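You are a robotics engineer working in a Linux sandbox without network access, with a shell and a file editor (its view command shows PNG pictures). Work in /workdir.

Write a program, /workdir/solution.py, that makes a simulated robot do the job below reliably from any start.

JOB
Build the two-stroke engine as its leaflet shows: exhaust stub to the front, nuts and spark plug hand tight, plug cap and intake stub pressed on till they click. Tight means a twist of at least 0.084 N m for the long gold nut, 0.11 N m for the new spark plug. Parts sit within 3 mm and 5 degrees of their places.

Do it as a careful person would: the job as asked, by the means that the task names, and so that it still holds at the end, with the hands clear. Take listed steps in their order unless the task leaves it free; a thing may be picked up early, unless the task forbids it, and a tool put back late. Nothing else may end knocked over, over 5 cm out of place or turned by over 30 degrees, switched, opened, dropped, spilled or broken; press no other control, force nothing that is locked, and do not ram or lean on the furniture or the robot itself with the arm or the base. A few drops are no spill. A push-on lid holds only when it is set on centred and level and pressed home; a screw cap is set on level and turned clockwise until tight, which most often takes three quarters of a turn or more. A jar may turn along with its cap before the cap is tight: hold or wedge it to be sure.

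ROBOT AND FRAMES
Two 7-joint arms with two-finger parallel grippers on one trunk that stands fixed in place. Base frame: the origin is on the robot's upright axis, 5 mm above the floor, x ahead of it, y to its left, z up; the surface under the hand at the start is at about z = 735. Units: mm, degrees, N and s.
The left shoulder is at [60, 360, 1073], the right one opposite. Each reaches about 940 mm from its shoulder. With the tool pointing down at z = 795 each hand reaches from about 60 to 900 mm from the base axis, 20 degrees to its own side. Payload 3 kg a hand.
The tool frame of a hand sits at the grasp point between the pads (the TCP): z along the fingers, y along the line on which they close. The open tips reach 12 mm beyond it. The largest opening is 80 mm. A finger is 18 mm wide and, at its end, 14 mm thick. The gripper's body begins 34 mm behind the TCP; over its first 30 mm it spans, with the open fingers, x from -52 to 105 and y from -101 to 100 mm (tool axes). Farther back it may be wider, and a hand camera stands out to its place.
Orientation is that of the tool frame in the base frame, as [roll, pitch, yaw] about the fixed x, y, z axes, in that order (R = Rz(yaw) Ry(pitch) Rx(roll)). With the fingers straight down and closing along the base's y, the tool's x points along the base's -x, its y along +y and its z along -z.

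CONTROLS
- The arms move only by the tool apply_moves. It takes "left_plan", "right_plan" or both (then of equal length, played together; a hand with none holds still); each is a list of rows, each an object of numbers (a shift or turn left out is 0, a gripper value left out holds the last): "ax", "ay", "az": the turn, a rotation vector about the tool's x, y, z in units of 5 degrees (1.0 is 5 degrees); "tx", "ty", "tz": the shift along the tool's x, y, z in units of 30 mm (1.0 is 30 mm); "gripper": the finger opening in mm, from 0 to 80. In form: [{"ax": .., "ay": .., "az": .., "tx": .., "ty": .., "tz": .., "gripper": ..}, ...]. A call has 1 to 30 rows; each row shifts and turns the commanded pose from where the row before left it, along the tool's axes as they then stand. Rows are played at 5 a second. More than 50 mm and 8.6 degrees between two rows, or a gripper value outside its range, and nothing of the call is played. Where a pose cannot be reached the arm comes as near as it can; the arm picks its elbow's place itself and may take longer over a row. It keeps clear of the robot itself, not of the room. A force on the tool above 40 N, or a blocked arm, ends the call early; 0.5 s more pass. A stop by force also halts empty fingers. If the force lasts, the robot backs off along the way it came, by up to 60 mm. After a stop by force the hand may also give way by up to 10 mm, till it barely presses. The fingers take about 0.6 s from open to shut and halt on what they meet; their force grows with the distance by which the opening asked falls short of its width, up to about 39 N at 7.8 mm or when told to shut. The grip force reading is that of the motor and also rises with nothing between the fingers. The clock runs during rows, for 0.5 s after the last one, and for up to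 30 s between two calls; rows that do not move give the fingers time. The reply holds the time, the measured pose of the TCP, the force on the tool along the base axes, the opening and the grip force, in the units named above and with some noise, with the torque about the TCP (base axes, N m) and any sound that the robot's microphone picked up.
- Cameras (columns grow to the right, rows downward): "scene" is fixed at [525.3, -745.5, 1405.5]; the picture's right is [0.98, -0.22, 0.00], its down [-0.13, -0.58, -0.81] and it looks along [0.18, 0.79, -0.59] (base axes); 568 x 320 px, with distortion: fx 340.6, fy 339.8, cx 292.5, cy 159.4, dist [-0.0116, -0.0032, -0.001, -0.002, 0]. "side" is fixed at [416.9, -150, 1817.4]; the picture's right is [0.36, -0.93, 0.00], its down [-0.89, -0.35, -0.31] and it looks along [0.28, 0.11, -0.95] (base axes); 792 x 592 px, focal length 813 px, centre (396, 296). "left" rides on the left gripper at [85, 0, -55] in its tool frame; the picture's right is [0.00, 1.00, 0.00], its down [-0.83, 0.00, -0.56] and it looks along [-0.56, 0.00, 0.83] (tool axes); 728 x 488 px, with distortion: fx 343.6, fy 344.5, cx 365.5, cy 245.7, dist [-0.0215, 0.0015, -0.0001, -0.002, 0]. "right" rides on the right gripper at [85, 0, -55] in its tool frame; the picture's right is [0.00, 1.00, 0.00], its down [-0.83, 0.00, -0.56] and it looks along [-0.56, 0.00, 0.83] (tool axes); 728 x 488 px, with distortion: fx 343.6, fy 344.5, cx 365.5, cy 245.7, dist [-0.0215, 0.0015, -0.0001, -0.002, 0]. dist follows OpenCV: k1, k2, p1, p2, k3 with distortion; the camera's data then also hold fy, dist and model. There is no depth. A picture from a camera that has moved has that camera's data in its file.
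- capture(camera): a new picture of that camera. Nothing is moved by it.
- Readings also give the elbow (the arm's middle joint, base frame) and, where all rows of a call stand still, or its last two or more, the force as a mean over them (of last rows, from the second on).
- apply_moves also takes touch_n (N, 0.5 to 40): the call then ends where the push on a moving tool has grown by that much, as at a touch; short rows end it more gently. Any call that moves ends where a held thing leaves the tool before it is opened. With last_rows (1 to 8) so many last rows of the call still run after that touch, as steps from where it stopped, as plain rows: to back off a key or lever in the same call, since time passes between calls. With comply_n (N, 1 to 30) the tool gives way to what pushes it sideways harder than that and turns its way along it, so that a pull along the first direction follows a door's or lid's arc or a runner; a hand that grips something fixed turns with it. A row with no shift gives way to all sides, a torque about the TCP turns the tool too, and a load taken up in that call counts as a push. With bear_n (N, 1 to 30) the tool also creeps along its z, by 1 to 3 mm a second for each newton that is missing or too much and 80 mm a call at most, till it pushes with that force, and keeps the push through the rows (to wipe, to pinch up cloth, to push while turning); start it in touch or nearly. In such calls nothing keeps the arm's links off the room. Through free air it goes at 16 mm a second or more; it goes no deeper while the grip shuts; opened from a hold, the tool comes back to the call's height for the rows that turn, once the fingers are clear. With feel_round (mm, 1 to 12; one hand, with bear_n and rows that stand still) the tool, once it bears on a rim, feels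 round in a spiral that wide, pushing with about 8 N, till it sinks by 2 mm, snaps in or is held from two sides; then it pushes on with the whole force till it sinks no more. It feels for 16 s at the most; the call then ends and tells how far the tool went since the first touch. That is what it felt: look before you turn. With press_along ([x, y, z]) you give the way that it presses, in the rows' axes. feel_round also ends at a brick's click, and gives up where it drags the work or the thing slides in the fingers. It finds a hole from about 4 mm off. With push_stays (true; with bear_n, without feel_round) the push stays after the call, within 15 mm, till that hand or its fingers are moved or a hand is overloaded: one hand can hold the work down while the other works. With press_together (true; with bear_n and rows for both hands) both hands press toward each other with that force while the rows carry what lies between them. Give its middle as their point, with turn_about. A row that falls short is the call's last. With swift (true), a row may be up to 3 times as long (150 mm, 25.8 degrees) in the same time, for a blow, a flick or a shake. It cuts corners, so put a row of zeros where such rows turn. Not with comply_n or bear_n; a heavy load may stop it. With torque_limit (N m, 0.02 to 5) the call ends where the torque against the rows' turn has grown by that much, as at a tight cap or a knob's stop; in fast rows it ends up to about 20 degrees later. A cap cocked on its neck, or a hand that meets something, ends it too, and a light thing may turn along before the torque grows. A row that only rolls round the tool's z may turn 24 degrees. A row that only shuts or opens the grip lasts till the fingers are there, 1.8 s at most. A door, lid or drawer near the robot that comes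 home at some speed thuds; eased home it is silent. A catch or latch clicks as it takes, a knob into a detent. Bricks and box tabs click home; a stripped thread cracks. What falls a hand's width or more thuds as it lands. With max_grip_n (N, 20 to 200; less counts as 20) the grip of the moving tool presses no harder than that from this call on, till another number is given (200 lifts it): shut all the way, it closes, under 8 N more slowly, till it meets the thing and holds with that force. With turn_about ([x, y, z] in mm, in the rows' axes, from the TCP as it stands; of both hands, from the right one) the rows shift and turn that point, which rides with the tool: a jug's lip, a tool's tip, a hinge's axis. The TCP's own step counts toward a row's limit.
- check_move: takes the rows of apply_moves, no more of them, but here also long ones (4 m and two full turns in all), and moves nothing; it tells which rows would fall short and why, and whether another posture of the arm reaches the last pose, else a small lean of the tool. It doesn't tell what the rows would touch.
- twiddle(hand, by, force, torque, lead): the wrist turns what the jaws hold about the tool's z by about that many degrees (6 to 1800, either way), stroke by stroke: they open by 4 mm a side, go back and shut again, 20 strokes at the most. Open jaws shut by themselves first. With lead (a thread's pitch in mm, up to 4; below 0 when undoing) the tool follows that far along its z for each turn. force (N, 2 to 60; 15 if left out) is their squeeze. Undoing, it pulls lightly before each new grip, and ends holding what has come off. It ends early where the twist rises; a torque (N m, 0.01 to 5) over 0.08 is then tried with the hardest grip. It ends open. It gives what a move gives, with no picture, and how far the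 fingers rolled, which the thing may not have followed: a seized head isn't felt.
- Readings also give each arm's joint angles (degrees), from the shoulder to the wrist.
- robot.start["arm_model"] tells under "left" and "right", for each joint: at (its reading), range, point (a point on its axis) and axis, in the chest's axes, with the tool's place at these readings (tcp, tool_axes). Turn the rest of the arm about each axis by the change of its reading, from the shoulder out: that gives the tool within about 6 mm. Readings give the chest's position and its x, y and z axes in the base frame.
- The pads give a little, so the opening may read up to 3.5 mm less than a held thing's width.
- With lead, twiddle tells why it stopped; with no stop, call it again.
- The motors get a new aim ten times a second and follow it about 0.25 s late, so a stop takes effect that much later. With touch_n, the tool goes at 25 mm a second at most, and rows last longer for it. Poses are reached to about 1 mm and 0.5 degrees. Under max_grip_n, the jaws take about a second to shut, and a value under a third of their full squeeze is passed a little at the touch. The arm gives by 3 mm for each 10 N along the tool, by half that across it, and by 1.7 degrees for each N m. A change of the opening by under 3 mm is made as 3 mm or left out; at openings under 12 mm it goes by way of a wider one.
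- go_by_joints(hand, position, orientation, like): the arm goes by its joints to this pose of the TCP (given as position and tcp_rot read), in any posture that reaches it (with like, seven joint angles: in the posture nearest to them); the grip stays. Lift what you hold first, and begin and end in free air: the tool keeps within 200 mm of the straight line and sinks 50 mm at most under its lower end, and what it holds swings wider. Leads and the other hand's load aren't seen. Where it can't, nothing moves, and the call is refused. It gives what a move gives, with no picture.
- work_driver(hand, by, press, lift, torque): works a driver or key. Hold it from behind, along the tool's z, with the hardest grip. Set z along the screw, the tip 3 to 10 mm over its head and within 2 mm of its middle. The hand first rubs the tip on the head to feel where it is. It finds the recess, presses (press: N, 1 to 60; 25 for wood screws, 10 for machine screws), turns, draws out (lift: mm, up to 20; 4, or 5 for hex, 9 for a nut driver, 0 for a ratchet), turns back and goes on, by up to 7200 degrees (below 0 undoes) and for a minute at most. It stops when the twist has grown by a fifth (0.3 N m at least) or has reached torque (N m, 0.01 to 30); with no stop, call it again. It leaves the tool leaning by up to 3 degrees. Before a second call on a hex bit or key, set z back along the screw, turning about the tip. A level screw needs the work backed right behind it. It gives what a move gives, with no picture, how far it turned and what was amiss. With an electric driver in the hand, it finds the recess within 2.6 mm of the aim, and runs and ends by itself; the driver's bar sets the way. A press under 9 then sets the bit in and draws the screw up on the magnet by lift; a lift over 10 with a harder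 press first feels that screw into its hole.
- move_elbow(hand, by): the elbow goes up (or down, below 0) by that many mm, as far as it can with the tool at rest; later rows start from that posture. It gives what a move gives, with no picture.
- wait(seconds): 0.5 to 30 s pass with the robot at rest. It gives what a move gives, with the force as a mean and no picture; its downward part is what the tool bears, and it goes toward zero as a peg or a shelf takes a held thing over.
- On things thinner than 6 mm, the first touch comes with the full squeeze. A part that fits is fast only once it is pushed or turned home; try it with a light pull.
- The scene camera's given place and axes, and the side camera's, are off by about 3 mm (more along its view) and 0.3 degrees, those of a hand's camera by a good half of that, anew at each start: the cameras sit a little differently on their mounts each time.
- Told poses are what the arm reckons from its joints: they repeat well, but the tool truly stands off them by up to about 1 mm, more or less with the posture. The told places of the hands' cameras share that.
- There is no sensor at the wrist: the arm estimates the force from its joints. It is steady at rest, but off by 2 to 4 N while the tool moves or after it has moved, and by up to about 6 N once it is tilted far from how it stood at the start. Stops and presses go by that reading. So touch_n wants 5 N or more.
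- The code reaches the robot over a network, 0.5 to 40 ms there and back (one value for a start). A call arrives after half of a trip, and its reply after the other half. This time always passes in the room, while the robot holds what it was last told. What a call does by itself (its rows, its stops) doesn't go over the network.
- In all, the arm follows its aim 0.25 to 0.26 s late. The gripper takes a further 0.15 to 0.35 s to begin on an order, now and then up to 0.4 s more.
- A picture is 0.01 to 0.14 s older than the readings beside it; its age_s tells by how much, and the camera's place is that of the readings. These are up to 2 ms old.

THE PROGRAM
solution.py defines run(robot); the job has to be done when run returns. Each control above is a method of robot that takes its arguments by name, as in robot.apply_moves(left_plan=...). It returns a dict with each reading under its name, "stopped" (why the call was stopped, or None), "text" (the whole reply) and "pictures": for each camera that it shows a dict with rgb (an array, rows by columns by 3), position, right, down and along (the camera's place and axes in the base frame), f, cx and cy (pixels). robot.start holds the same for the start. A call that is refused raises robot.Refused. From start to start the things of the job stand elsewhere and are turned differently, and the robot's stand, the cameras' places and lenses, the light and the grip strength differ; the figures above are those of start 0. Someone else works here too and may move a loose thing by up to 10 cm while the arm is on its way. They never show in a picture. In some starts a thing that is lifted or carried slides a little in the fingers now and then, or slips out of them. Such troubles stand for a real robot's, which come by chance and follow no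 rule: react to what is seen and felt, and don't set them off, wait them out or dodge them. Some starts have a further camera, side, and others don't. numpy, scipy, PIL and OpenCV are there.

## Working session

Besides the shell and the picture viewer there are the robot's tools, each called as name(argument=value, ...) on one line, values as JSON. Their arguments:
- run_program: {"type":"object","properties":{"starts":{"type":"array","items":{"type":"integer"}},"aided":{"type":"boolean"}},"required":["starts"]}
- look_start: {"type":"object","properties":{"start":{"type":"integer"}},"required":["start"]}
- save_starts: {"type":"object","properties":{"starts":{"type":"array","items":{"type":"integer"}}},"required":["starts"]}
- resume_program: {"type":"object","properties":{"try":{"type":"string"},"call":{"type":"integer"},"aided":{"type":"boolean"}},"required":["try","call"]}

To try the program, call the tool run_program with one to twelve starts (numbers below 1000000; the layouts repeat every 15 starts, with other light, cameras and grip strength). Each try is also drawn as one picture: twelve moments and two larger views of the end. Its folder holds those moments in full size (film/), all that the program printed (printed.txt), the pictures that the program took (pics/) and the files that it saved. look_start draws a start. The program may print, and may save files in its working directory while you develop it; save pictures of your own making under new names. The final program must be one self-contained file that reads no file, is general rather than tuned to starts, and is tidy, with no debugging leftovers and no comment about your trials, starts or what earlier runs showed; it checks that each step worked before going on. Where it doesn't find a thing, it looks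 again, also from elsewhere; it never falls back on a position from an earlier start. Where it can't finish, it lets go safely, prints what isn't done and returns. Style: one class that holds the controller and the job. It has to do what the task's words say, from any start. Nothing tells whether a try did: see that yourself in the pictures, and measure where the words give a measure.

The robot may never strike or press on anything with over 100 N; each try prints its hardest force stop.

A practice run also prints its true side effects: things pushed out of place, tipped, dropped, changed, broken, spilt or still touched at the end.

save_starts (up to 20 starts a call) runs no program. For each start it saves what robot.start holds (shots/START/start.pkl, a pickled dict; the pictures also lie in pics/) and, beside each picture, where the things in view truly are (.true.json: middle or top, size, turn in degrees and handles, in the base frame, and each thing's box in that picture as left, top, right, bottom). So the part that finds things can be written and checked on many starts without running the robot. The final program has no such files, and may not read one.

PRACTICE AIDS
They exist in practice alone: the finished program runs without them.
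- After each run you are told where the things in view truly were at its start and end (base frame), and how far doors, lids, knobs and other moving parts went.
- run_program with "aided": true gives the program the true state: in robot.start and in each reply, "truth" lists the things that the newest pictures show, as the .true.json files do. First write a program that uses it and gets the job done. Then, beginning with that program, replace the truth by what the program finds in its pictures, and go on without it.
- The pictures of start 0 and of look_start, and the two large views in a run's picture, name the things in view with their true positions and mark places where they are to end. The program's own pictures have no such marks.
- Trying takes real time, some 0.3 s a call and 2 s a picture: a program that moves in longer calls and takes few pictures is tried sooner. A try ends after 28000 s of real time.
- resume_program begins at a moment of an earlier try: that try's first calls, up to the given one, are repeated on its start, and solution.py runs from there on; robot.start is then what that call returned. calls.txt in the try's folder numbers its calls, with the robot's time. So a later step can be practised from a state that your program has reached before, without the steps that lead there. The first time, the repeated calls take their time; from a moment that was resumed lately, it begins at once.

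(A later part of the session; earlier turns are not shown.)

run_program(starts=[248,249,250,251,252,253,254,255,256,257])

```text
start 248: the program ran to its end; ended at 1632 s after 665 calls; force stops 0; side effects: none; picture: runs/045_start248/film.png
truly, at the start (base frame, mm): green base gasket middle [520.0, 569.0, 754.0], turned -69.0 degrees; copper head gasket middle [623.0, 609.0, 754.0], turned -69.0 degrees; finned cylinder barrel middle [482.0, 413.0, 768.0], turned -5.0 degrees; small finned head middle [635.0, 455.0, 750.0], turned -86.0 degrees; hollow dowel middle [829.0, 212.0, 745.0], turned -89.0 degrees; hollow dowel middle [504.0, 241.0, 745.0], turned 112.0 degrees; thick black washer middle [680.0, 78.0, 762.0], turned -73.0 degrees; thick black washer middle [694.0, 30.0, 762.0], turned -73.0 degrees; thick black washer middle [709.0, -18.0, 762.0], turned -73.0 degrees; thick black washer middle [724.0, -65.0, 762.0], turned -73.0 degrees; reed valve middle [538.0, -4.0, 754.0], turned -79.0 degrees; long gold nut middle [630.0, 63.0, 760.0], turned -73.0 degrees; long gold nut middle [645.0, 15.0, 760.0], turned -73.0 degrees; long gold nut middle [659.0, -33.0, 760.0], turned -73.0 degrees; long gold nut middle [674.0, -81.0, 760.0], turned -73.0 degrees; new spark plug middle [766.0, 0.0, 777.0], turned -73.0 degrees
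truly, at the end (base frame, mm): green base gasket middle [642.0, 268.0, 830.0], turned -77.0 degrees; finned cylinder barrel middle [633.0, 265.0, 862.0], turned -77.0 degrees; small finned head middle [643.0, 268.0, 907.0], turned -77.0 degrees; hollow dowel middle [609.0, 288.0, 832.0], turned -157.0 degrees; hollow dowel middle [676.0, 247.0, 832.0], turned 109.0 degrees; thick black washer middle [664.0, 301.0, 922.0], turned -62.0 degrees; thick black washer middle [622.0, 233.0, 922.0], turned -46.0 degrees; thick black washer middle [676.0, 247.0, 922.0], turned -50.0 degrees; thick black washer middle [609.0, 289.0, 922.0], turned -83.0 degrees; reed valve middle [662.0, 188.0, 800.0], turned -77.0 degrees; long gold nut middle [664.0, 301.0, 932.0], turned -58.0 degrees; long gold nut middle [622.0, 234.0, 932.0], turned -59.0 degrees; long gold nut middle [677.0, 247.0, 932.0], turned -67.0 degrees; long gold nut middle [609.0, 288.0, 932.0], turned -65.0 degrees; new spark plug middle [643.0, 268.0, 941.0], turned -40.0 degrees; red plug cap middle [643.0, 268.0, 966.0], turned -84.0 degrees
The dowel: it was no longer at its place.
The engine is built.

start 249: the program ran to its end; ended at 1811 s after 737 calls; force stops 0; side effects: none; picture: runs/045_start249/film.png
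truly, at the start (base frame, mm): green base gasket middle [598.0, 283.0, 756.0], turned -71.0 degrees; copper head gasket middle [702.0, 318.0, 756.0], turned -71.0 degrees; finned cylinder barrel middle [784.0, 69.0, 770.0], turned -136.0 degrees; small finned head middle [521.0, 125.0, 752.0], turned 34.0 degrees; hollow dowel middle [534.0, -112.0, 747.0], turned 146.0 degrees; hollow dowel middle [541.0, -141.0, 747.0], turned 152.0 degrees; thick black washer middle [672.0, -192.0, 764.0], turned -81.0 degrees; thick black washer middle [680.0, -241.0, 764.0], turned -81.0 degrees; thick black washer middle [688.0, -290.0, 764.0], turned -81.0 degrees; thick black washer middle [697.0, -339.0, 764.0], turned -81.0 degrees; reed valve middle [556.0, -57.0, 756.0], turned 71.0 degrees; long gold nut middle [621.0, -200.0, 762.0], turned -80.0 degrees; long gold nut middle [629.0, -249.0, 762.0], turned -81.0 degrees; long gold nut middle [637.0, -299.0, 762.0], turned -81.0 degrees; long gold nut middle [645.0, -348.0, 762.0], turned -81.0 degrees; new spark plug middle [747.0, -280.0, 779.0], turned -81.0 degrees
truly, at the end (base frame, mm): green base gasket middle [670.0, -2.0, 832.0], turned -88.0 degrees; copper head gasket middle [670.0, -3.0, 896.0], turned -88.0 degrees; finned cylinder barrel middle [660.0, -3.0, 864.0], turned -88.0 degrees; small finned head middle [669.0, -1.0, 909.0], turned 92.0 degrees; hollow dowel middle [641.0, 25.0, 834.0], turned -175.0 degrees; hollow dowel middle [699.0, -29.0, 835.0], turned 125.0 degrees; thick black washer middle [696.0, 27.0, 924.0], turned -65.0 degrees; thick black washer middle [642.0, -31.0, 924.0], turned -64.0 degrees; thick black washer middle [698.0, -29.0, 924.0], turned -59.0 degrees; thick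 black washer middle [641.0, 25.0, 924.0], turned -44.0 degrees; reed valve middle [673.0, -83.0, 802.0], turned -88.0 degrees; long gold nut middle [697.0, 27.0, 934.0], turned -55.0 degrees; long gold nut middle [642.0, -31.0, 934.0], turned -54.0 degrees; long gold nut middle [698.0, -29.0, 934.0], turned -78.0 degrees; long gold nut middle [641.0, 25.0, 934.0], turned -61.0 degrees; new spark plug middle [669.0, -1.0, 943.0], turned -38.0 degrees
The engine is built.

start 250: the program ran to its end; ended at 2234 s after 942 calls; force stops 0; side effects: none; picture: runs/045_start250/film.png
truly, at the start (base frame, mm): green base gasket middle [580.0, 348.0, 761.0], turned -82.0 degrees; copper head gasket middle [689.0, 363.0, 761.0], turned -82.0 degrees; finned cylinder barrel middle [553.0, 180.0, 775.0], turned -44.0 degrees; small finned head middle [715.0, 216.0, 757.0], turned 122.0 degrees; hollow dowel middle [788.0, 66.0, 751.0], turned 26.0 degrees; hollow dowel middle [851.0, 38.0, 751.0], turned -85.0 degrees; thick black washer middle [770.0, -179.0, 768.0], turned -83.0 degrees; thick black washer middle [776.0, -229.0, 768.0], turned -83.0 degrees; thick black washer middle [782.0, -278.0, 768.0], turned -83.0 degrees; thick black washer middle [789.0, -328.0, 768.0], turned -83.0 degrees; reed valve middle [868.0, -22.0, 760.0], turned -165.0 degrees; long gold nut middle [718.0, -186.0, 767.0], turned -83.0 degrees; long gold nut middle [725.0, -235.0, 767.0], turned -83.0 degrees; long gold nut middle [731.0, -285.0, 767.0], turned -83.0 degrees; long gold nut middle [737.0, -334.0, 767.0], turned -83.0 degrees; new spark plug middle [842.0, -271.0, 783.0], turned -83.0 degrees
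truly, at the end (base frame, mm): green base gasket middle [704.0, 34.0, 837.0], turned -78.0 degrees; copper head gasket middle [705.0, 34.0, 900.0], turned -78.0 degrees; finned cylinder barrel middle [696.0, 33.0, 868.0], turned -78.0 degrees; small finned head middle [705.0, 34.0, 914.0], turned 102.0 degrees; thick black washer middle [726.0, 67.0, 928.0], turned -72.0 degrees; thick black washer middle [683.0, 1.0, 928.0], turned -73.0 degrees; thick black washer middle [737.0, 13.0, 928.0], turned -63.0 degrees; thick black washer middle [671.0, 56.0, 928.0], turned -48.0 degrees; reed valve middle [722.0, -46.0, 806.0], turned 102.0 degrees; long gold nut middle [726.0, 68.0, 939.0], turned -116.0 degrees; long gold nut middle [683.0, 1.0, 939.0], turned -56.0 degrees; long gold nut middle [737.0, 13.0, 939.0], turned -81.0 degrees; long gold nut middle [671.0, 56.0, 939.0], turned -63.0 degrees; new spark plug middle [705.0, 34.0, 947.0], turned -37.0 degrees; red plug cap middle [705.0, 34.0, 972.0], turned -52.0 degrees; black intake stub middle [722.0, -46.0, 835.0], turned -18.0 degrees
The dowel: it was no longer at its place.
The cylinder barrel: it does not sit right.
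The cylinder barrel: it does not sit right.
The reed valve: it was no longer at its place.
The engine is built.

start 251: the program ran to its end; ended at 266 s after 101 calls; force stops 0; side effects: none; picture: runs/045_start251/film.png
truly, at the start (base frame, mm): green base gasket middle [737.0, 140.0, 767.0], turned -102.0 degrees; copper head gasket middle [845.0, 117.0, 767.0], turned -102.0 degrees; finned cylinder barrel middle [509.0, -202.0, 781.0], turned -42.0 degrees; small finned head middle [796.0, -7.0, 763.0], turned 93.0 degrees; hollow dowel middle [827.0, -193.0, 757.0], turned -73.0 degrees; hollow dowel middle [712.0, -135.0, 765.0], turned 88.0 degrees; thick black washer middle [558.0, -369.0, 774.0], turned -100.0 degrees; thick black washer middle [550.0, -419.0, 774.0], turned -100.0 degrees; thick black washer middle [541.0, -468.0, 774.0], turned -100.0 degrees; thick black washer middle [532.0, -517.0, 774.0], turned -100.0 degrees; reed valve middle [772.0, -463.0, 766.0], turned -90.0 degrees; long gold nut middle [507.0, -360.0, 773.0], turned -100.0 degrees; long gold nut middle [499.0, -410.0, 773.0], turned -100.0 degrees; long gold nut middle [490.0, -459.0, 773.0], turned -100.0 degrees; long gold nut middle [481.0, -508.0, 773.0], turned -100.0 degrees; new spark plug middle [600.0, -478.0, 789.0], turned -100.0 degrees
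truly, at the end (base frame, mm): 
The dowel: it slipped out of the fingers.
The dowel: no hand can get at it.
The dowel: no hand can get at it.
The dowel: no hand can get at it.
The dowel: no hand can get at it.
The dowel: no hand can get at it.
The dowel: no hand can get at it.
The dowel: no hand can get at it.
The dowel: no hand can get at it.
Stopped: no hand can get at it. Not fitted: dowel 1, dowel 2, green, barrel, copper, head, washer 1, washer 2, washer 3, washer 4, nut 1, nut 2, nut 3, nut 4, plug, cap, reed, stub.

start 252: the program ran to its end; ended at 1864 s after 775 calls; force stops 0; side effects: none; picture: runs/045_start252/film.png
truly, at the start (base frame, mm): green base gasket middle [699.0, 389.0, 750.0], turned -95.0 degrees; copper head gasket middle [809.0, 379.0, 750.0], turned -95.0 degrees; finned cylinder barrel middle [464.0, 47.0, 764.0], turned 3.0 degrees; small finned head middle [729.0, 246.0, 746.0], turned -49.0 degrees; hollow dowel middle [815.0, -37.0, 741.0], turned 30.0 degrees; hollow dowel middle [801.0, -75.0, 741.0], turned 149.0 degrees; thick black washer middle [567.0, -128.0, 758.0], turned -87.0 degrees; thick black washer middle [569.0, -177.0, 758.0], turned -87.0 degrees; thick black washer middle [572.0, -227.0, 758.0], turned -87.0 degrees; thick black washer middle [575.0, -277.0, 758.0], turned -87.0 degrees; reed valve middle [776.0, 106.0, 750.0], turned -169.0 degrees; long gold nut middle [515.0, -130.0, 756.0], turned -87.0 degrees; long gold nut middle [517.0, -180.0, 756.0], turned -87.0 degrees; long gold nut middle [520.0, -230.0, 756.0], turned -87.0 degrees; long gold nut middle [523.0, -280.0, 756.0], turned -87.0 degrees; new spark plug middle [632.0, -224.0, 772.0], turned -87.0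 degrees
truly, at the end (base frame, mm): green base gasket middle [653.0, 60.0, 826.0], turned -90.0 degrees; copper head gasket middle [652.0, 61.0, 889.0], turned -91.0 degrees; finned cylinder barrel middle [644.0, 60.0, 858.0], turned -91.0 degrees; small finned head middle [653.0, 61.0, 903.0], turned -91.0 degrees; hollow dowel middle [626.0, 89.0, 829.0], turned 4.0 degrees; thick black washer middle [682.0, 88.0, 917.0], turned -54.0 degrees; thick black washer middle [624.0, 33.0, 917.0], turned -72.0 degrees; thick black washer middle [680.0, 31.0, 917.0], turned -160.0 degrees; thick black washer middle [626.0, 88.0, 917.0], turned -72.0 degrees; reed valve middle [652.0, -21.0, 796.0], turned 89.0 degrees; long gold nut middle [681.0, 88.0, 928.0], turned -71.0 degrees; long gold nut middle [624.0, 33.0, 928.0], turned -86.0 degrees; long gold nut middle [680.0, 32.0, 928.0], turned -82.0 degrees; long gold nut middle [625.0, 89.0, 928.0], turned 14.0 degrees; new spark plug middle [653.0, 61.0, 936.0], turned -68.0 degrees; red plug cap middle [653.0, 61.0, 962.0], turned -51.0 degrees
The head: it was no longer at its place.
The washer: it slipped out of the fingers.
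The engine is built.

start 253: the program ran to its end; ended at 1772 s after 693 calls; force stops 0; side effects: none; picture: runs/045_start253/film.png
truly, at the start (base frame, mm): green base gasket middle [811.0, 339.0, 764.0], turned -107.0 degrees; copper head gasket middle [916.0, 306.0, 764.0], turned -107.0 degrees; finned cylinder barrel middle [513.0, 217.0, 778.0], turned -71.0 degrees; small finned head middle [701.0, 199.0, 760.0], turned 124.0 degrees; hollow dowel middle [490.0, -173.0, 755.0], turned 31.0 degrees; hollow dowel middle [750.0, -409.0, 755.0], turned 25.0 degrees; thick black washer middle [636.0, -174.0, 772.0], turned -100.0 degrees; thick black washer middle [627.0, -223.0, 772.0], turned -100.0 degrees; thick black washer middle [618.0, -272.0, 772.0], turned -100.0 degrees; thick black washer middle [609.0, -322.0, 772.0], turned -100.0 degrees; reed valve middle [840.0, -346.0, 764.0], turned 108.0 degrees; long gold nut middle [585.0, -164.0, 770.0], turned -100.0 degrees; long gold nut middle [576.0, -214.0, 770.0], turned -100.0 degrees; long gold nut middle [567.0, -263.0, 770.0], turned -100.0 degrees; long gold nut middle [558.0, -312.0, 770.0], turned -100.0 degrees; new spark plug middle [677.0, -283.0, 787.0], turned -100.0 degrees
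truly, at the end (base frame, mm): green base gasket middle [662.0, 27.0, 840.0], turned -101.0 degrees; copper head gasket middle [661.0, 27.0, 903.0], turned -100.0 degrees; finned cylinder barrel middle [653.0, 29.0, 872.0], turned -100.0 degrees; small finned head middle [662.0, 26.0, 917.0], turned 80.0 degrees; hollow dowel middle [685.0, -5.0, 842.0], turned 51.0 degrees; hollow dowel middle [640.0, 59.0, 843.0], turned 30.0 degrees; thick black washer middle [695.0, 49.0, 932.0], turned -100.0 degrees; thick black washer middle [630.0, 5.0, 932.0], turned -65.0 degrees; thick black washer middle [685.0, -5.0, 932.0], turned -80.0 degrees; thick black washer middle [640.0, 60.0, 932.0], turned -66.0 degrees; reed valve middle [648.0, -53.0, 810.0], turned -101.0 degrees; long gold nut middle [694.0, 50.0, 942.0], turned -81.0 degrees; long gold nut middle [629.0, 4.0, 942.0], turned -111.0 degrees; long gold nut middle [684.0, -6.0, 942.0], turned -134.0 degrees; long gold nut middle [639.0, 60.0, 942.0], turned -56.0 degrees; new spark plug middle [662.0, 26.0, 951.0], turned -65.0 degrees
The engine is built.

start 254: the program ran to its end; ended at 1867 s after 727 calls; force stops 0; side effects: none; picture: runs/045_start254/film.png
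truly, at the start (base frame, mm): green base gasket middle [579.0, 506.0, 751.0], turned -81.0 degrees; copper head gasket middle [688.0, 524.0, 751.0], turned -81.0 degrees; finned cylinder barrel middle [397.0, 303.0, 765.0], turned 134.0 degrees; small finned head middle [669.0, 387.0, 747.0], turned -167.0 degrees; hollow dowel middle [533.0, -100.0, 742.0], turned -158.0 degrees; hollow dowel middle [568.0, 37.0, 739.0], turned 113.0 degrees; thick black washer middle [657.0, -30.0, 759.0], turned -90.0 degrees; thick black washer middle [657.0, -80.0, 759.0], turned -90.0 degrees; thick black washer middle [657.0, -130.0, 759.0], turned -90.0 degrees; thick black washer middle [657.0, -180.0, 759.0], turned -90.0 degrees; reed valve middle [501.0, 121.0, 751.0], turned 81.0 degrees; long gold nut middle [605.0, -30.0, 757.0], turned -90.0 degrees; long gold nut middle [605.0, -80.0, 757.0], turned -90.0 degrees; long gold nut middle [605.0, -130.0, 757.0], turned -90.0 degrees; long gold nut middle [605.0, -180.0, 757.0], turned -90.0 degrees; new spark plug middle [717.0, -130.0, 774.0], turned -90.0 degrees
truly, at the end (base frame, mm): green base gasket middle [615.0, 170.0, 827.0], turned -79.0 degrees; copper head gasket middle [615.0, 171.0, 890.0], turned -79.0 degrees; finned cylinder barrel middle [606.0, 169.0, 859.0], turned -79.0 degrees; small finned head middle [616.0, 170.0, 904.0], turned -79.0 degrees; hollow dowel middle [649.0, 148.0, 830.0], turned -146.0 degrees; hollow dowel middle [583.0, 192.0, 829.0], turned -130.0 degrees; thick black washer middle [638.0, 203.0, 919.0], turned -65.0 degrees; thick black washer middle [593.0, 138.0, 919.0], turned -56.0 degrees; thick black washer middle [648.0, 148.0, 919.0], turned -65.0 degrees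; thick black washer middle [583.0, 193.0, 919.0], turned -56.0 degrees; reed valve middle [632.0, 89.0, 797.0], turned 101.0 degrees; long gold nut middle [638.0, 203.0, 929.0], turned -60.0 degrees; long gold nut middle [593.0, 137.0, 929.0], turned -74.0 degrees; long gold nut middle [648.0, 148.0, 929.0], turned -83.0 degrees; long gold nut middle [583.0, 192.0, 929.0], turned -64.0 degrees; new spark plug middle [616.0, 170.0, 938.0], turned -59.0 degrees
The cylinder barrel: it does not sit right.
The cylinder barrel: it slipped out of the fingers.
The engine is built.

start 255: the program ran to its end; ended at 2192 s after 896 calls; force stops 1, the hardest at 40 N; side effects: none; picture: runs/045_start255/film.png
truly, at the start (base frame, mm): green base gasket middle [594.0, 343.0, 748.0], turned -70.0 degrees; copper head gasket middle [698.0, 380.0, 748.0], turned -70.0 degrees; finned cylinder barrel middle [515.0, 138.0, 762.0], turned 10.0 degrees; small finned head middle [654.0, 212.0, 744.0], turned -102.0 degrees; hollow dowel middle [782.0, 155.0, 738.0], turned 56.0 degrees; hollow dowel middle [763.0, -50.0, 738.0], turned 81.0 degrees; thick black washer middle [719.0, -180.0, 755.0], turned -78.0 degrees; thick black washer middle [730.0, -229.0, 755.0], turned -78.0 degrees; thick black washer middle [740.0, -278.0, 755.0], turned -78.0 degrees; thick black washer middle [751.0, -327.0, 755.0], turned -78.0 degrees; reed valve middle [804.0, 37.0, 747.0], turned -60.0 degrees; long gold nut middle [668.0, -191.0, 754.0], turned -78.0 degrees; long gold nut middle [679.0, -240.0, 754.0], turned -78.0 degrees; long gold nut middle [689.0, -289.0, 754.0], turned -78.0 degrees; long gold nut middle [700.0, -338.0, 754.0], turned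 -78.0 degrees; new spark plug middle [799.0, -265.0, 770.0], turned -78.0 degrees
truly, at the end (base frame, mm): green base gasket middle [672.0, 43.0, 824.0], turned -81.0 degrees; copper head gasket middle [671.0, 42.0, 887.0], turned -81.0 degrees; finned cylinder barrel middle [662.0, 42.0, 855.0], turned -81.0 degrees; small finned head middle [671.0, 43.0, 901.0], turned 99.0 degrees; hollow dowel middle [704.0, 20.0, 826.0], turned 79.0 degrees; hollow dowel middle [640.0, 66.0, 827.0], turned -76.0 degrees; thick black washer middle [695.0, 75.0, 915.0], turned -76.0 degrees; thick black washer middle [648.0, 11.0, 915.0], turned -67.0 degrees; thick black washer middle [704.0, 20.0, 915.0], turned -51.0 degrees; thick black washer middle [639.0, 66.0, 915.0], turned -105.0 degrees; reed valve middle [685.0, -38.0, 793.0], turned 99.0 degrees; long gold nut middle [695.0, 75.0, 926.0], turned -121.0 degrees; long gold nut middle [648.0, 11.0, 926.0], turned -63.0 degrees; long gold nut middle [703.0, 19.0, 926.0], turned -70.0 degrees; long gold nut middle [639.0, 66.0, 926.0], turned -67.0 degrees; new spark plug middle [671.0, 43.0, 934.0], turned -41.0 degrees
The head: it slipped out of the fingers.
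The washer: it slipped out of the fingers.
The spark plug: it slipped out of the fingers.
The reed valve: it was no longer at its place.
The engine is built.

start 256: the program ran to its end; ended at 2101 s after 869 calls; force stops 0; side effects: none; picture: runs/045_start256/film.png
truly, at the start (base frame, mm): green base gasket middle [490.0, 390.0, 763.0], turned -76.0 degrees; copper head gasket middle [597.0, 417.0, 763.0], turned -76.0 degrees; finned cylinder barrel middle [784.0, 43.0, 777.0], turned -16.0 degrees; small finned head middle [729.0, 274.0, 759.0], turned -92.0 degrees; hollow dowel middle [926.0, -217.0, 753.0], turned 164.0 degrees; hollow dowel middle [818.0, -306.0, 753.0], turned -125.0 degrees; thick black washer middle [697.0, -100.0, 770.0], turned -76.0 degrees; thick black washer middle [709.0, -149.0, 770.0], turned -76.0 degrees; thick black washer middle [721.0, -197.0, 770.0], turned -76.0 degrees; thick black washer middle [733.0, -246.0, 770.0], turned -76.0 degrees; reed valve middle [462.0, -58.0, 762.0], turned -177.0 degrees; long gold nut middle [647.0, -112.0, 769.0], turned -76.0 degrees; long gold nut middle [659.0, -161.0, 769.0], turned -76.0 degrees; long gold nut middle [670.0, -210.0, 769.0], turned -76.0 degrees; long gold nut middle [682.0, -258.0, 769.0], turned -76.0 degrees; new spark plug middle [779.0, -183.0, 785.0], turned -76.0 degrees
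truly, at the end (base frame, mm): green base gasket middle [659.0, 98.0, 839.0], turned -80.0 degrees; copper head gasket middle [659.0, 98.0, 902.0], turned -80.0 degrees; finned cylinder barrel middle [650.0, 95.0, 870.0], turned -80.0 degrees; small finned head middle [659.0, 97.0, 916.0], turned -80.0 degrees; hollow dowel middle [627.0, 120.0, 842.0], turned 42.0 degrees; thick black washer middle [681.0, 130.0, 930.0], turned -49.0 degrees; thick black washer middle [636.0, 65.0, 930.0], turned -75.0 degrees; thick black washer middle [691.0, 74.0, 930.0], turned -75.0 degrees; thick black washer middle [627.0, 120.0, 930.0], turned -35.0 degrees; reed valve middle [673.0, 16.0, 808.0], turned 100.0 degrees; long gold nut middle [681.0, 130.0, 941.0], turned -61.0 degrees; long gold nut middle [636.0, 65.0, 941.0], turned -62.0 degrees; long gold nut middle [691.0, 74.0, 941.0], turned -49.0 degrees; long gold nut middle [626.0, 120.0, 941.0], turned -53.0 degrees; new spark plug middle [659.0, 97.0, 949.0], turned -44.0 degrees; red plug cap middle [659.0, 97.0, 974.0], turned -54.0 degrees
The head: it slipped out of the fingers.
The long gold nut: it slipped out of the fingers.
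The long gold nut: it slipped out of the fingers.
The plug cap: it slipped out of the fingers.
The engine is built.

start 257: the program ran to its end; ended at 1910 s after 781 calls; force stops 0; side effects: none; picture: runs/045_start257/film.png
truly, at the start (base frame, mm): green base gasket middle [550.0, 398.0, 750.0], turned -78.0 degrees; copper head gasket middle [658.0, 421.0, 750.0], turned -78.0 degrees; finned cylinder barrel middle [543.0, 139.0, 764.0], turned 119.0 degrees; small finned head middle [680.0, 280.0, 746.0], turned -52.0 degrees; hollow dowel middle [752.0, -340.0, 741.0], turned -17.0 degrees; hollow dowel middle [776.0, 82.0, 741.0], turned -141.0 degrees; thick black washer middle [708.0, -104.0, 758.0], turned -74.0 degrees; thick black washer middle [722.0, -152.0, 758.0], turned -74.0 degrees; thick black washer middle [736.0, -200.0, 758.0], turned -74.0 degrees; thick black washer middle [749.0, -248.0, 758.0], turned -74.0 degrees; reed valve middle [509.0, -18.0, 750.0], turned -26.0 degrees; long gold nut middle [658.0, -118.0, 756.0], turned -74.0 degrees; long gold nut middle [672.0, -166.0, 756.0], turned -74.0 degrees; long gold nut middle [686.0, -214.0, 756.0], turned -74.0 degrees; long gold nut middle [699.0, -262.0, 756.0], turned -74.0 degrees; new spark plug middle [793.0, -183.0, 773.0], turned -74.0 degrees
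truly, at the end (base frame, mm): green base gasket middle [677.0, 84.0, 826.0], turned -76.0 degrees; copper head gasket middle [676.0, 84.0, 890.0], turned -76.0 degrees; finned cylinder barrel middle [667.0, 82.0, 858.0], turned -76.0 degrees; small finned head middle [676.0, 84.0, 903.0], turned -77.0 degrees; hollow dowel middle [642.0, 105.0, 828.0], turned 51.0 degrees; thick black washer middle [696.0, 117.0, 918.0], turned -73.0 degrees; thick black washer middle [655.0, 50.0, 918.0], turned -70.0 degrees; thick black washer middle [710.0, 63.0, 918.0], turned -47.0 degrees; thick black washer middle [643.0, 104.0, 918.0], turned -47.0 degrees; reed valve middle [696.0, 4.0, 796.0], turned -76.0 degrees; long gold nut middle [697.0, 118.0, 928.0], turned -12.0 degrees; long gold nut middle [655.0, 50.0, 928.0], turned -58.0 degrees; long gold nut middle [710.0, 63.0, 928.0], turned -125.0 degrees; long gold nut middle [642.0, 105.0, 928.0], turned -63.0 degrees; new spark plug middle [676.0, 84.0, 937.0], turned -38.0 degrees; red plug cap middle [676.0, 84.0, 962.0], turned -54.0 degrees
The head: it slipped out of the fingers.
The engine is built.
```

```bash
cd /workdir; cp solution.py old/solution_045.py; cmp solution.py runs/045_start251/solution.py && echo same; ls runs/045_start251 runs/045_start251/film; ls runs/045_start251/pics | tail -30; cut -c1-150 runs/045_start251/calls.txt | tail -50; cat dev/end.py
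```

```text
same
runs/045_start251:
calls.txt
film
film.png
pics
printed.txt
solution.py

runs/045_start251/film:
00_0s.png
01_13s.png
02_26s.png
03_39s.png
04_50s.png
05_62s.png
06_106s.png
07_146s.png
08_168s.png
09_188s.png
10_224s.png
11_266s.png
049_right.json
049_right.png
053_right.json
053_right.png
057_right.json
057_right.png
061_right.json
061_right.png
066_right.json
066_right.png
073_right.json
073_right.png
076_right.json
076_right.png
081_right.json
081_right.png
083_right.json
083_right.png
088_right.json
088_right.png
097_right.json
097_right.png
100_right.json
100_right.png
104_right.json
104_right.png
112_left.json
112_left.png
116_left.json
116_left.png
52 107.4 s apply_moves
53 107.5 s capture
54 138.4 s apply_moves
55 141.0 s apply_moves
56 142.2 s go_by_joints
57 143.4 s go_by_joints
58 145.3 s apply_moves
59 145.4 s capture
60 146.4 s apply_moves
61 146.4 s capture
62 153.0 s apply_moves
63 157.5 s apply_moves
64 158.8 s apply_moves
65 158.9 s capture
66 162.8 s apply_moves
67 162.9 s capture
68 164.4 s apply_moves
69 165.2 s apply_moves
70 168.2 s apply_moves
71 168.2 s capture
72 170.0 s apply_moves
73 171.4 s go_by_joints
74 172.7 s go_by_joints
75 174.7 s apply_moves
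76 177.2 s apply_moves
77 179.5 s apply_moves
78 180.7 s apply_moves
79 180.7 s capture
80 184.3 s apply_moves
81 185.4 s apply_moves
82 185.5 s capture
83 188.0 s apply_moves
84 189.2 s apply_moves
85 189.2 s capture
86 212.5 s apply_moves
87 213.8 s go_by_joints
88 215.0 s go_by_joints
89 216.1 s apply_moves
90 220.6 s apply_moves
91 221.8 s apply_moves
92 221.8 s capture
93 224.3 s apply_moves
94 225.5 s apply_moves
95 225.6 s capture
96 256.7 s go_by_joints
97 257.9 s go_by_joints
98 262.2 s apply_moves
99 263.5 s go_by_joints
100 264.7 s go_by_joints
101 265.9 s apply_moves
exec(open('/workdir/dev/f0.py').read())
ims=[]
for d in sorted(glob.glob(f'/workdir/runs/{sys.argv[1]}_start*')):
    st=d.split('start')[1];s=offline(0);P=picture(d+'/pics/000_scene.png');v=make_view(P,guess(None,np.eye(4),[1]*6))
    for h in HANDS: s.robot.start['pictures'][h]=picture(d+f'/pics/000_{h}.png')
    c=s.find_crankcase([s.look(h,s.robot.start['pictures'][h]) for h in HANDS]);c=c.frame if c else pose(660,50,740,-90)
    im=cv2.imread(sorted(glob.glob(d+'/film/*'))[-1]);k=im.shape[1]/v.rgb.shape[1];p=project(v,carry(c,(30,0,130)))*k;r=170*k*v.focal[0]/carry(inverse(v.told),c[:3,3])[2];z=130/r
    im=cv2.warpAffine(im,np.array([[z,0,80-z*p[0]],[0,z,130-z*p[1]]]),(160,260),flags=cv2.INTER_CUBIC);im=np.uint8(255*(im/255.)**.75);cv2.putText(im,st,(2,14),0,.5,(0,255,255),1);ims.append(im)
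ims+=[ims[0]*0]*(-len(ims)%6)
cv2.imwrite('../view/a.png',np.vstack([np.hstack(ims[i:i+6]) for i in range(0,len(ims),6)]))
```

View /workdir/runs/045_start251/film.png

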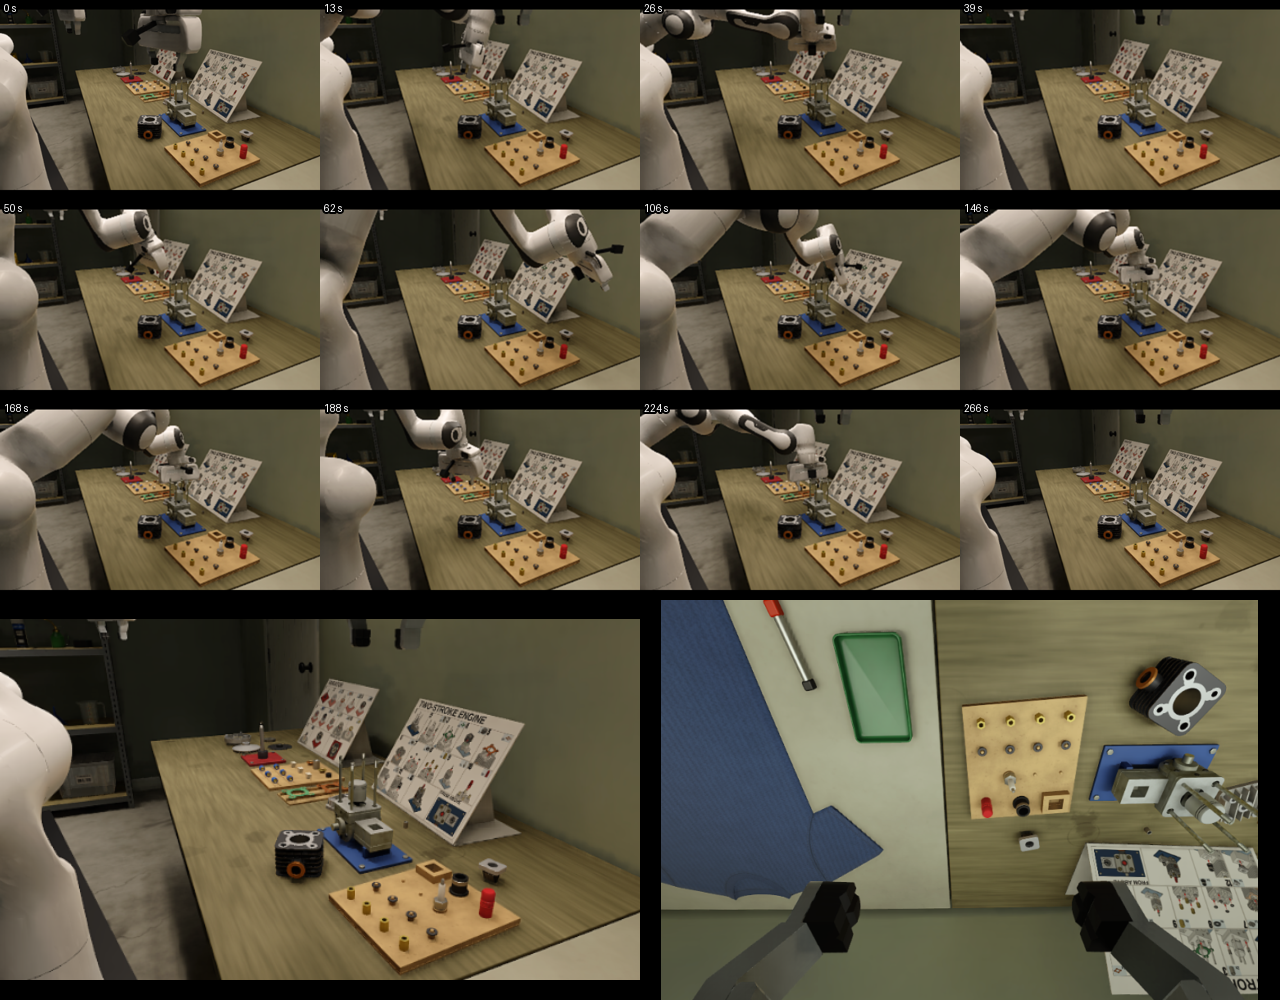

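```bash
cd /workdir && python3 - <<'E'
import cv2, numpy as np
d='runs/045_start251/pics/'
ims=[]
for n in ['073_right','083_right','088_right','097_right','104_right','116_left']:
    im=cv2.imread(d+n+'.png'); cv2.putText(im,n,(5,20),0,.7,(0,255,255),2); ims.append(im)
cv2.imwrite('view/a.png',np.vstack([np.hstack(ims[i:i+2]) for i in range(0,6,2)]))
E
```

```text
(no output)
```

View /workdir/view/a.png

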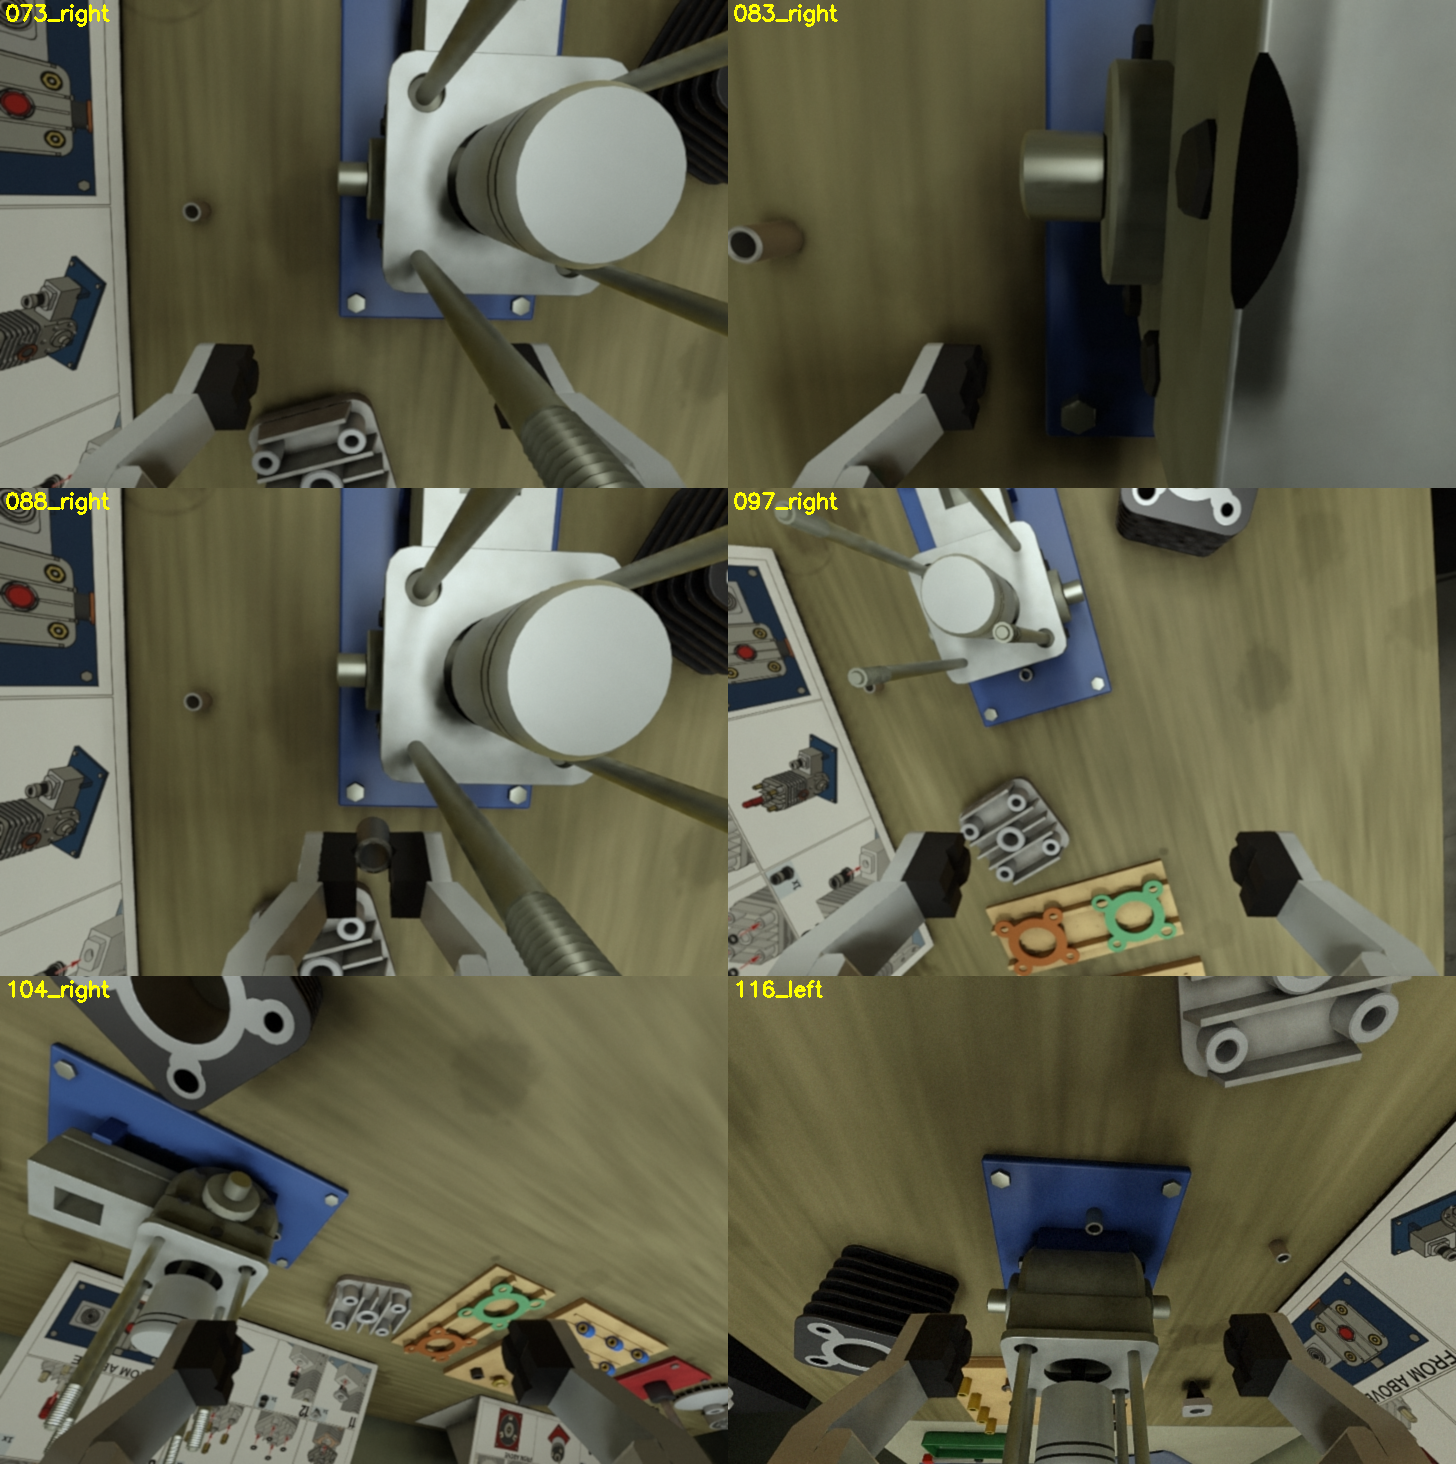

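```bash
cd /workdir && export OMP_NUM_THREADS=1 && (cd dev && python end.py 045) ; cp view/a.png view/end045.png; python3 - <<'E'
import cv2, numpy as np
im=cv2.imread('/workdir/view/end045.png'); cv2.imwrite('/workdir/view/end045.png', cv2.resize(im,None,fx=1.7,fy=1.7,interpolation=cv2.INTER_CUBIC))
E
cat src/60_plan.py
```

```text
    # ---- planning

    def crowding(self, terrain, hand, tools, gaps):
        """How far tool poses have to rise to be clear, and a cost for how close they then still are."""
        lifts = np.maximum(0.0, self.lift_needed(terrain, hand, tools, gaps))
        near = self.overlaps(terrain, hand, raised(tools, lifts), gaps[-1:], ROOMY)
        return lifts, np.clip(near[:2].max(0), 0, 8) / 5 + 5 * (near[2] > -4)

    def best_taking(self, terrain, hand, part, frame, grip):
        """The easiest way to get a grip on a part at a frame: its cost, the part's like frame, and the tool in it."""
        likes = frame @ part.likes
        cost = self.strain(hand, raised(likes @ grip.taking, [[0], [50]])).max(0)
        likes, cost = likes[np.isfinite(cost)], cost[np.isfinite(cost)]
        if not len(likes):
            return Record(cost=np.inf)
        tools = likes @ grip.taking
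        lifts, crowded = self.crowding(terrain, hand, tools, [grip.width, grip.opening])
        bite = bite_of(carry(inverse(grip.frame), grip.zone) - lifts[:, None, None] * tools[:, None, 2, :3])
        cost = np.where(bite < 0.4, np.inf, cost + crowded + 5 * np.maximum(0, 1 - bite) + self.dislike(part, tools))
        best = cost.argmin()
        return Record(cost=cost[best], hand=hand, grip=grip, like=likes[best], cramped=crowded[best] >= 5,
                      low=bool(part.face and lifts[best] > 0), swivel=0.0, toll=0,
                      tool=inverse(likes[best]) @ raised(tools[best], lifts[best]))

    def dislike(self, part, tools):
        """A cost for tool poses that are much like those that have failed, or that lean to pick up a flat gasket."""
        cost = sum(6 * (norm((tools - failed) * [25, 25, 25, 1], axis=(1, 2)) < 15) for failed in self.shunned)
        leaning = np.minimum(angle_between(tools[:, :3, 2], -UP), 14) * (tools[:, 2, 3] < self.bench + 16)
        return cost + leaning * (part.grips is GASKET_GRIPS)

    def best_setting(self, terrain, hand, goal, hold, width):
        """The easiest of a goal's frames for a part with the tool at `hold` in it, and how far it has to fall."""
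        cost = self.strain(hand, raised(goal.frames @ hold, [[0], [goal.depth + 20]])).max(0)
        frames, cost = goal.frames[np.isfinite(cost)], cost[np.isfinite(cost)]
        if not len(frames):
            return Record(cost=np.inf)
        drops, crowded = self.crowding(terrain, hand, raised(frames @ hold, goal.least_drop), [width, width + 8])
        drops += goal.least_drop
        cost = np.where(drops > goal.drop, np.inf, cost + crowded + 2 * drops / (goal.drop + 4))
        best = cost.argmin()
        return Record(cost=cost[best], frame=frames[best], drop=drops[best], mouth=max(goal.depth, drops[best]))

    def plan(self, name, frame, goal=None, terrain=None, grips=None):
        """The hand and grip that bring a part from a frame to a goal most easily, or None."""
        part, best = kind_of(name), Record(cost=np.inf)
        terrain = terrain or self.terrain(but=name)
        for grip, hand in product(sorted(grips or part.grips, key=cost_of), HANDS):
            if grip.cost >= best.cost:
                break
            if grip.risk and goal and goal.base:
                continue
            way = self.best_taking(terrain, hand, part, frame, grip)
            way.cost += grip.cost
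            if goal and way.cost < best.cost:
                way.cost += self.best_setting(terrain, hand, goal, grip.frame, grip.width).cost
            best = min(best, way, key=cost_of)
        return best if np.isfinite(best.cost) else None

    def rate_variations(self, terrain, clearance, hand, part, frame, grip, trials, thinning=1):
        """Costs of variations (pitch, roll, yaw, offset, swivel) of a grip, mostly by the room that they leave."""
        tools, aside, swivels = np.tile(np.eye(4), (len(trials), 1, 1)), trials[:, 4], trials[:, 6]
        tools[:, :3, :3] = Rotation.from_euler("ZXY", trials[:, 2::-1] * [-1, 1, 1], degrees=True).as_matrix()
        tools = frame @ grip.spot @ DOWN @ tools @ shifted(inverse(PAD_SPOT), -trials[:, 3:6])
        arm, arriving = self.posture(hand, tools, swivels), self.posture(hand, tools)
        cost, faults = self.effort(hand, arm, UTMOST)
        across = grip.spot[:3, 1] * grip.width / 2 * (grip.play < 45)
        zones = carry(frame, grip.zone + across), carry(frame, grip.zone - across)
        bite = np.min([bite_of((zone - tools[:, None, :3, 3]) @ tools[:, :3, :3]) for zone in zones], 0)
        cost += 2 * norm(trials[:, [1, 3, 4, 6]] / [10, 5, 9, 40], axis=1) ** 2
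        cost += (20 + 8 * np.abs(aside)) * np.maximum(0, 1 - bite) ** 2     # a pad's edge would push the part away
        finger = fingers_at(2).skin
        finger = finger[finger[:, 1] > 0][::thinning] - (0, 1, 0)
        digs = [depth_in(terrain(TIGHT), shifted(tools, side * gap / 2 * tools[:, :3, 1]), finger * [1, side, 1]) + 0.7
                for side in (1, -1) for gap in (grip.width, np.minimum(80, grip.opening + 2 * abs(aside[:, None])))]
        room = np.min([clearance(link, points[::thinning]) - depth for link, points, depth in (
            (tools, PALM, PALM_DEPTH), (tools, FLANGES[hand], ARM_DEPTH),
            (arm.wrist, WRIST, ARM_DEPTH), (arm.forearm, FOREARM, ARM_DEPTH))], 0)
        faults += np.maximum(0, [np.abs(arm.turn + wrap(arriving.turn - arm.turn)) - UTMOST.turn, 5 * (bite < 0.3),
                                 np.abs(aside * tools[:, 2, 1]) - 2.5, np.max(digs, 0), 2 - room]).sum(0)
        cost = cost / 2 + np.interp(room, (2, 4, 6, 8, 11, 15), (20, 13, 8, 4, 1.5, 0))
        return np.where(faults > 0, NO_WAY + faults + cost / 10, cost) + self.dislike(part, tools)

    def bred_ways(self, part, likes, holds, terrain):
        """Ways to a part that vary some grips to suit a tight place, bred from very many hand poses."""
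        clearance = clearance_round(terrain(0), likes[0][:3, 3])
        for hand, like, grip in product(HANDS, likes, holds):
            limits = [18 if part.model is BARREL else 60 if like[2, 2] > 0.9 else 180,
                      25 if part.model.radius < 35 else 8, grip.play,
                      6, 33 if part.model.radius < 15 and grip.play > 45 else 2, 5, 80]
            if grip.risk == BLIND:
                limits = [70, 25, grip.play, 8, 41 - grip.opening / 2, 7, 85]
            rate = partial(self.rate_variations, terrain, clearance, hand, part, like, grip)
            cost, (pitch, roll, yaw, *offset, swivel) = best_bred(rate, np.array(limits), self.chance)
            opening = min(80, grip.opening + 2 * abs(offset[1]))
            like, spot = (like @ pose(yaw=yaw), grip.spot) if grip.play > 45 else (like, grip.spot @ pose(yaw=yaw))
            varied = grip_at(grip.width, grip.zone, spot, opening, 0.0, pitch, roll, offset, grip.risk)
            if cost + 5 < NO_WAY:
                yield Record(cost=cost + 5 + grip.cost, hand=hand, grip=varied, like=like, cramped=True,
                             low=bool(part.face and like[2, 2] > 0.9), swivel=swivel, toll=0, tool=varied.taking)

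    def cramped_ways(self, name, frame, terrain):
        """Ways to a part that the usual grips hardly get at."""
        part = kind_of(name)
        likes = frame @ part.half_turns
        likes = likes[likes[:, 2, 2] > likes[:, 2, 2].max() - 1]
        return list(self.bred_ways(part, likes, [grip for grip in part.grips if grip.plain], terrain))

    def last_resort(self, name):
        """A way to catch hold of a part anyhow, or None."""
        part, frame = kind_of(name), self.things[name].frame
        ways = self.bred_ways(part, [frame], blind_grips(part.model, frame), self.terrain(but=name))
        return min(ways, key=cost_of, default=None)

    def next_way(self, name, seat, terrain):
        """The easiest way for a part to its seat, or else to a place on the bench that helps; or None."""
        frame, best, cramped = self.things[name].frame, Record(cost=np.inf), None
        unavoidable = seat and min(grip.cost + self.best_setting(terrain, hand, seat, grip.frame, grip.width).cost
                                   for grip in kind_of(name).grips if grip.cost < 4 for hand in HANDS)
        for detour, goal in enumerate([seat] + self.way_stations(name)):
            toll = DETOUR * (detour + 2 * (detour >= self.stages.get(name, np.inf)))
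            if not goal or best.cost < toll + 3:
                continue
            ways = [way for way in [self.plan(name, frame, goal, terrain)] if way]
            if detour and min([best.cost - toll] + [way.cost for way in ways]) > 8:
                cramped = self.cramped_ways(name, frame, terrain) if cramped is None else cramped
                ways += [Record(**vars(way)) for way in cramped
                         if self.best_setting(terrain, way.hand, goal, way.grip.frame, way.grip.width).cost < np.inf]
            for way in ways:
                way.cost, way.detour, way.toll = way.cost + (toll or -min(unavoidable, 20)), detour, toll
            best = min([best] + ways, key=cost_of)
        return best if np.isfinite(best.cost) else None

    def in_the_way(self, name):
        """The loose parts that keep the hands from a part."""
        loose = [other for other in SEATS if other in self.things and other not in self.fitted and other != name]
        way = self.next_way(name, None, terrain_of(self.all_but([name, *loose]), self.bench))
        return [other for other in loose if way and self.lift_needed(
            terrain_of([self.things[other]], 0), way.hand, way.like @ way.tool, [way.grip.opening]) > 0]

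    def seat_of(self, name):
        """The goal for a part on the engine. A gasket is let go before the palm gets between the studs."""
        part = kind_of(name)
        seat, depth = self.things[part.base].frame @ pose(*SEATS[name], part.seat), part.mouth - part.seat
        return Record(frames=seat @ part.seat_turns, depth=depth, drop=part.drop, base=part.base,
                      least_drop=max(0.0, depth - 36) if part.face else 0.0)

    def way_stations(self, name):
        """Goals on the bench, the best first: upright, ready to be stood up, lying, tipped out, and anyhow."""
        part = kind_of(name)
        fallen = np.array([turn @ rests[0] @ half for rests in part.rests[1:] for turn in turns(45)
                           for half in part.half_turns]).reshape(-1, 4, 4)
        lying = fallen[fallen[:, 2, 2] > -0.9]
        ready = lying[lying[:, 0, 2] < -0.6]
        if part.model is BARREL:        # on an edge of its foot, from where it tips upright by itself
            ready = grounded(BARREL, np.vstack(turns(45)[:, None] @ twist(turn=(0, 42, 0)) @ turns(90)))
        choices = (turns(30), 4), (ready, 4), (lying, 4), (lying, 28), (fallen, 4)
        return [self.free_spots(name, frames, drop) for frames, drop in choices if len(frames)]

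    def free_spots(self, name, rests, drop):
        """A goal on the bench in front of the crankcase, well away from other things."""
        room = cv2.distanceTransform(np.uint8(self.terrain(but=name)(0) < self.bench + 1), cv2.DIST_L2, 3)
        spots = carry(self.things["crankcase"].frame, list(product(range(-160, 281, 20), (-135, -160, -185), [0])))
        space = np.minimum(height_at(room, spots), kind_of(name).model.radius + 70)
        spots = spots[space > space.max() - 8]
        frames = shifted(rests, spots[::1 + len(spots) // 6, None]).reshape(-1, 4, 4)
        return Record(frames=frames, depth=0.0, drop=drop, base=None, least_drop=0.0)
```

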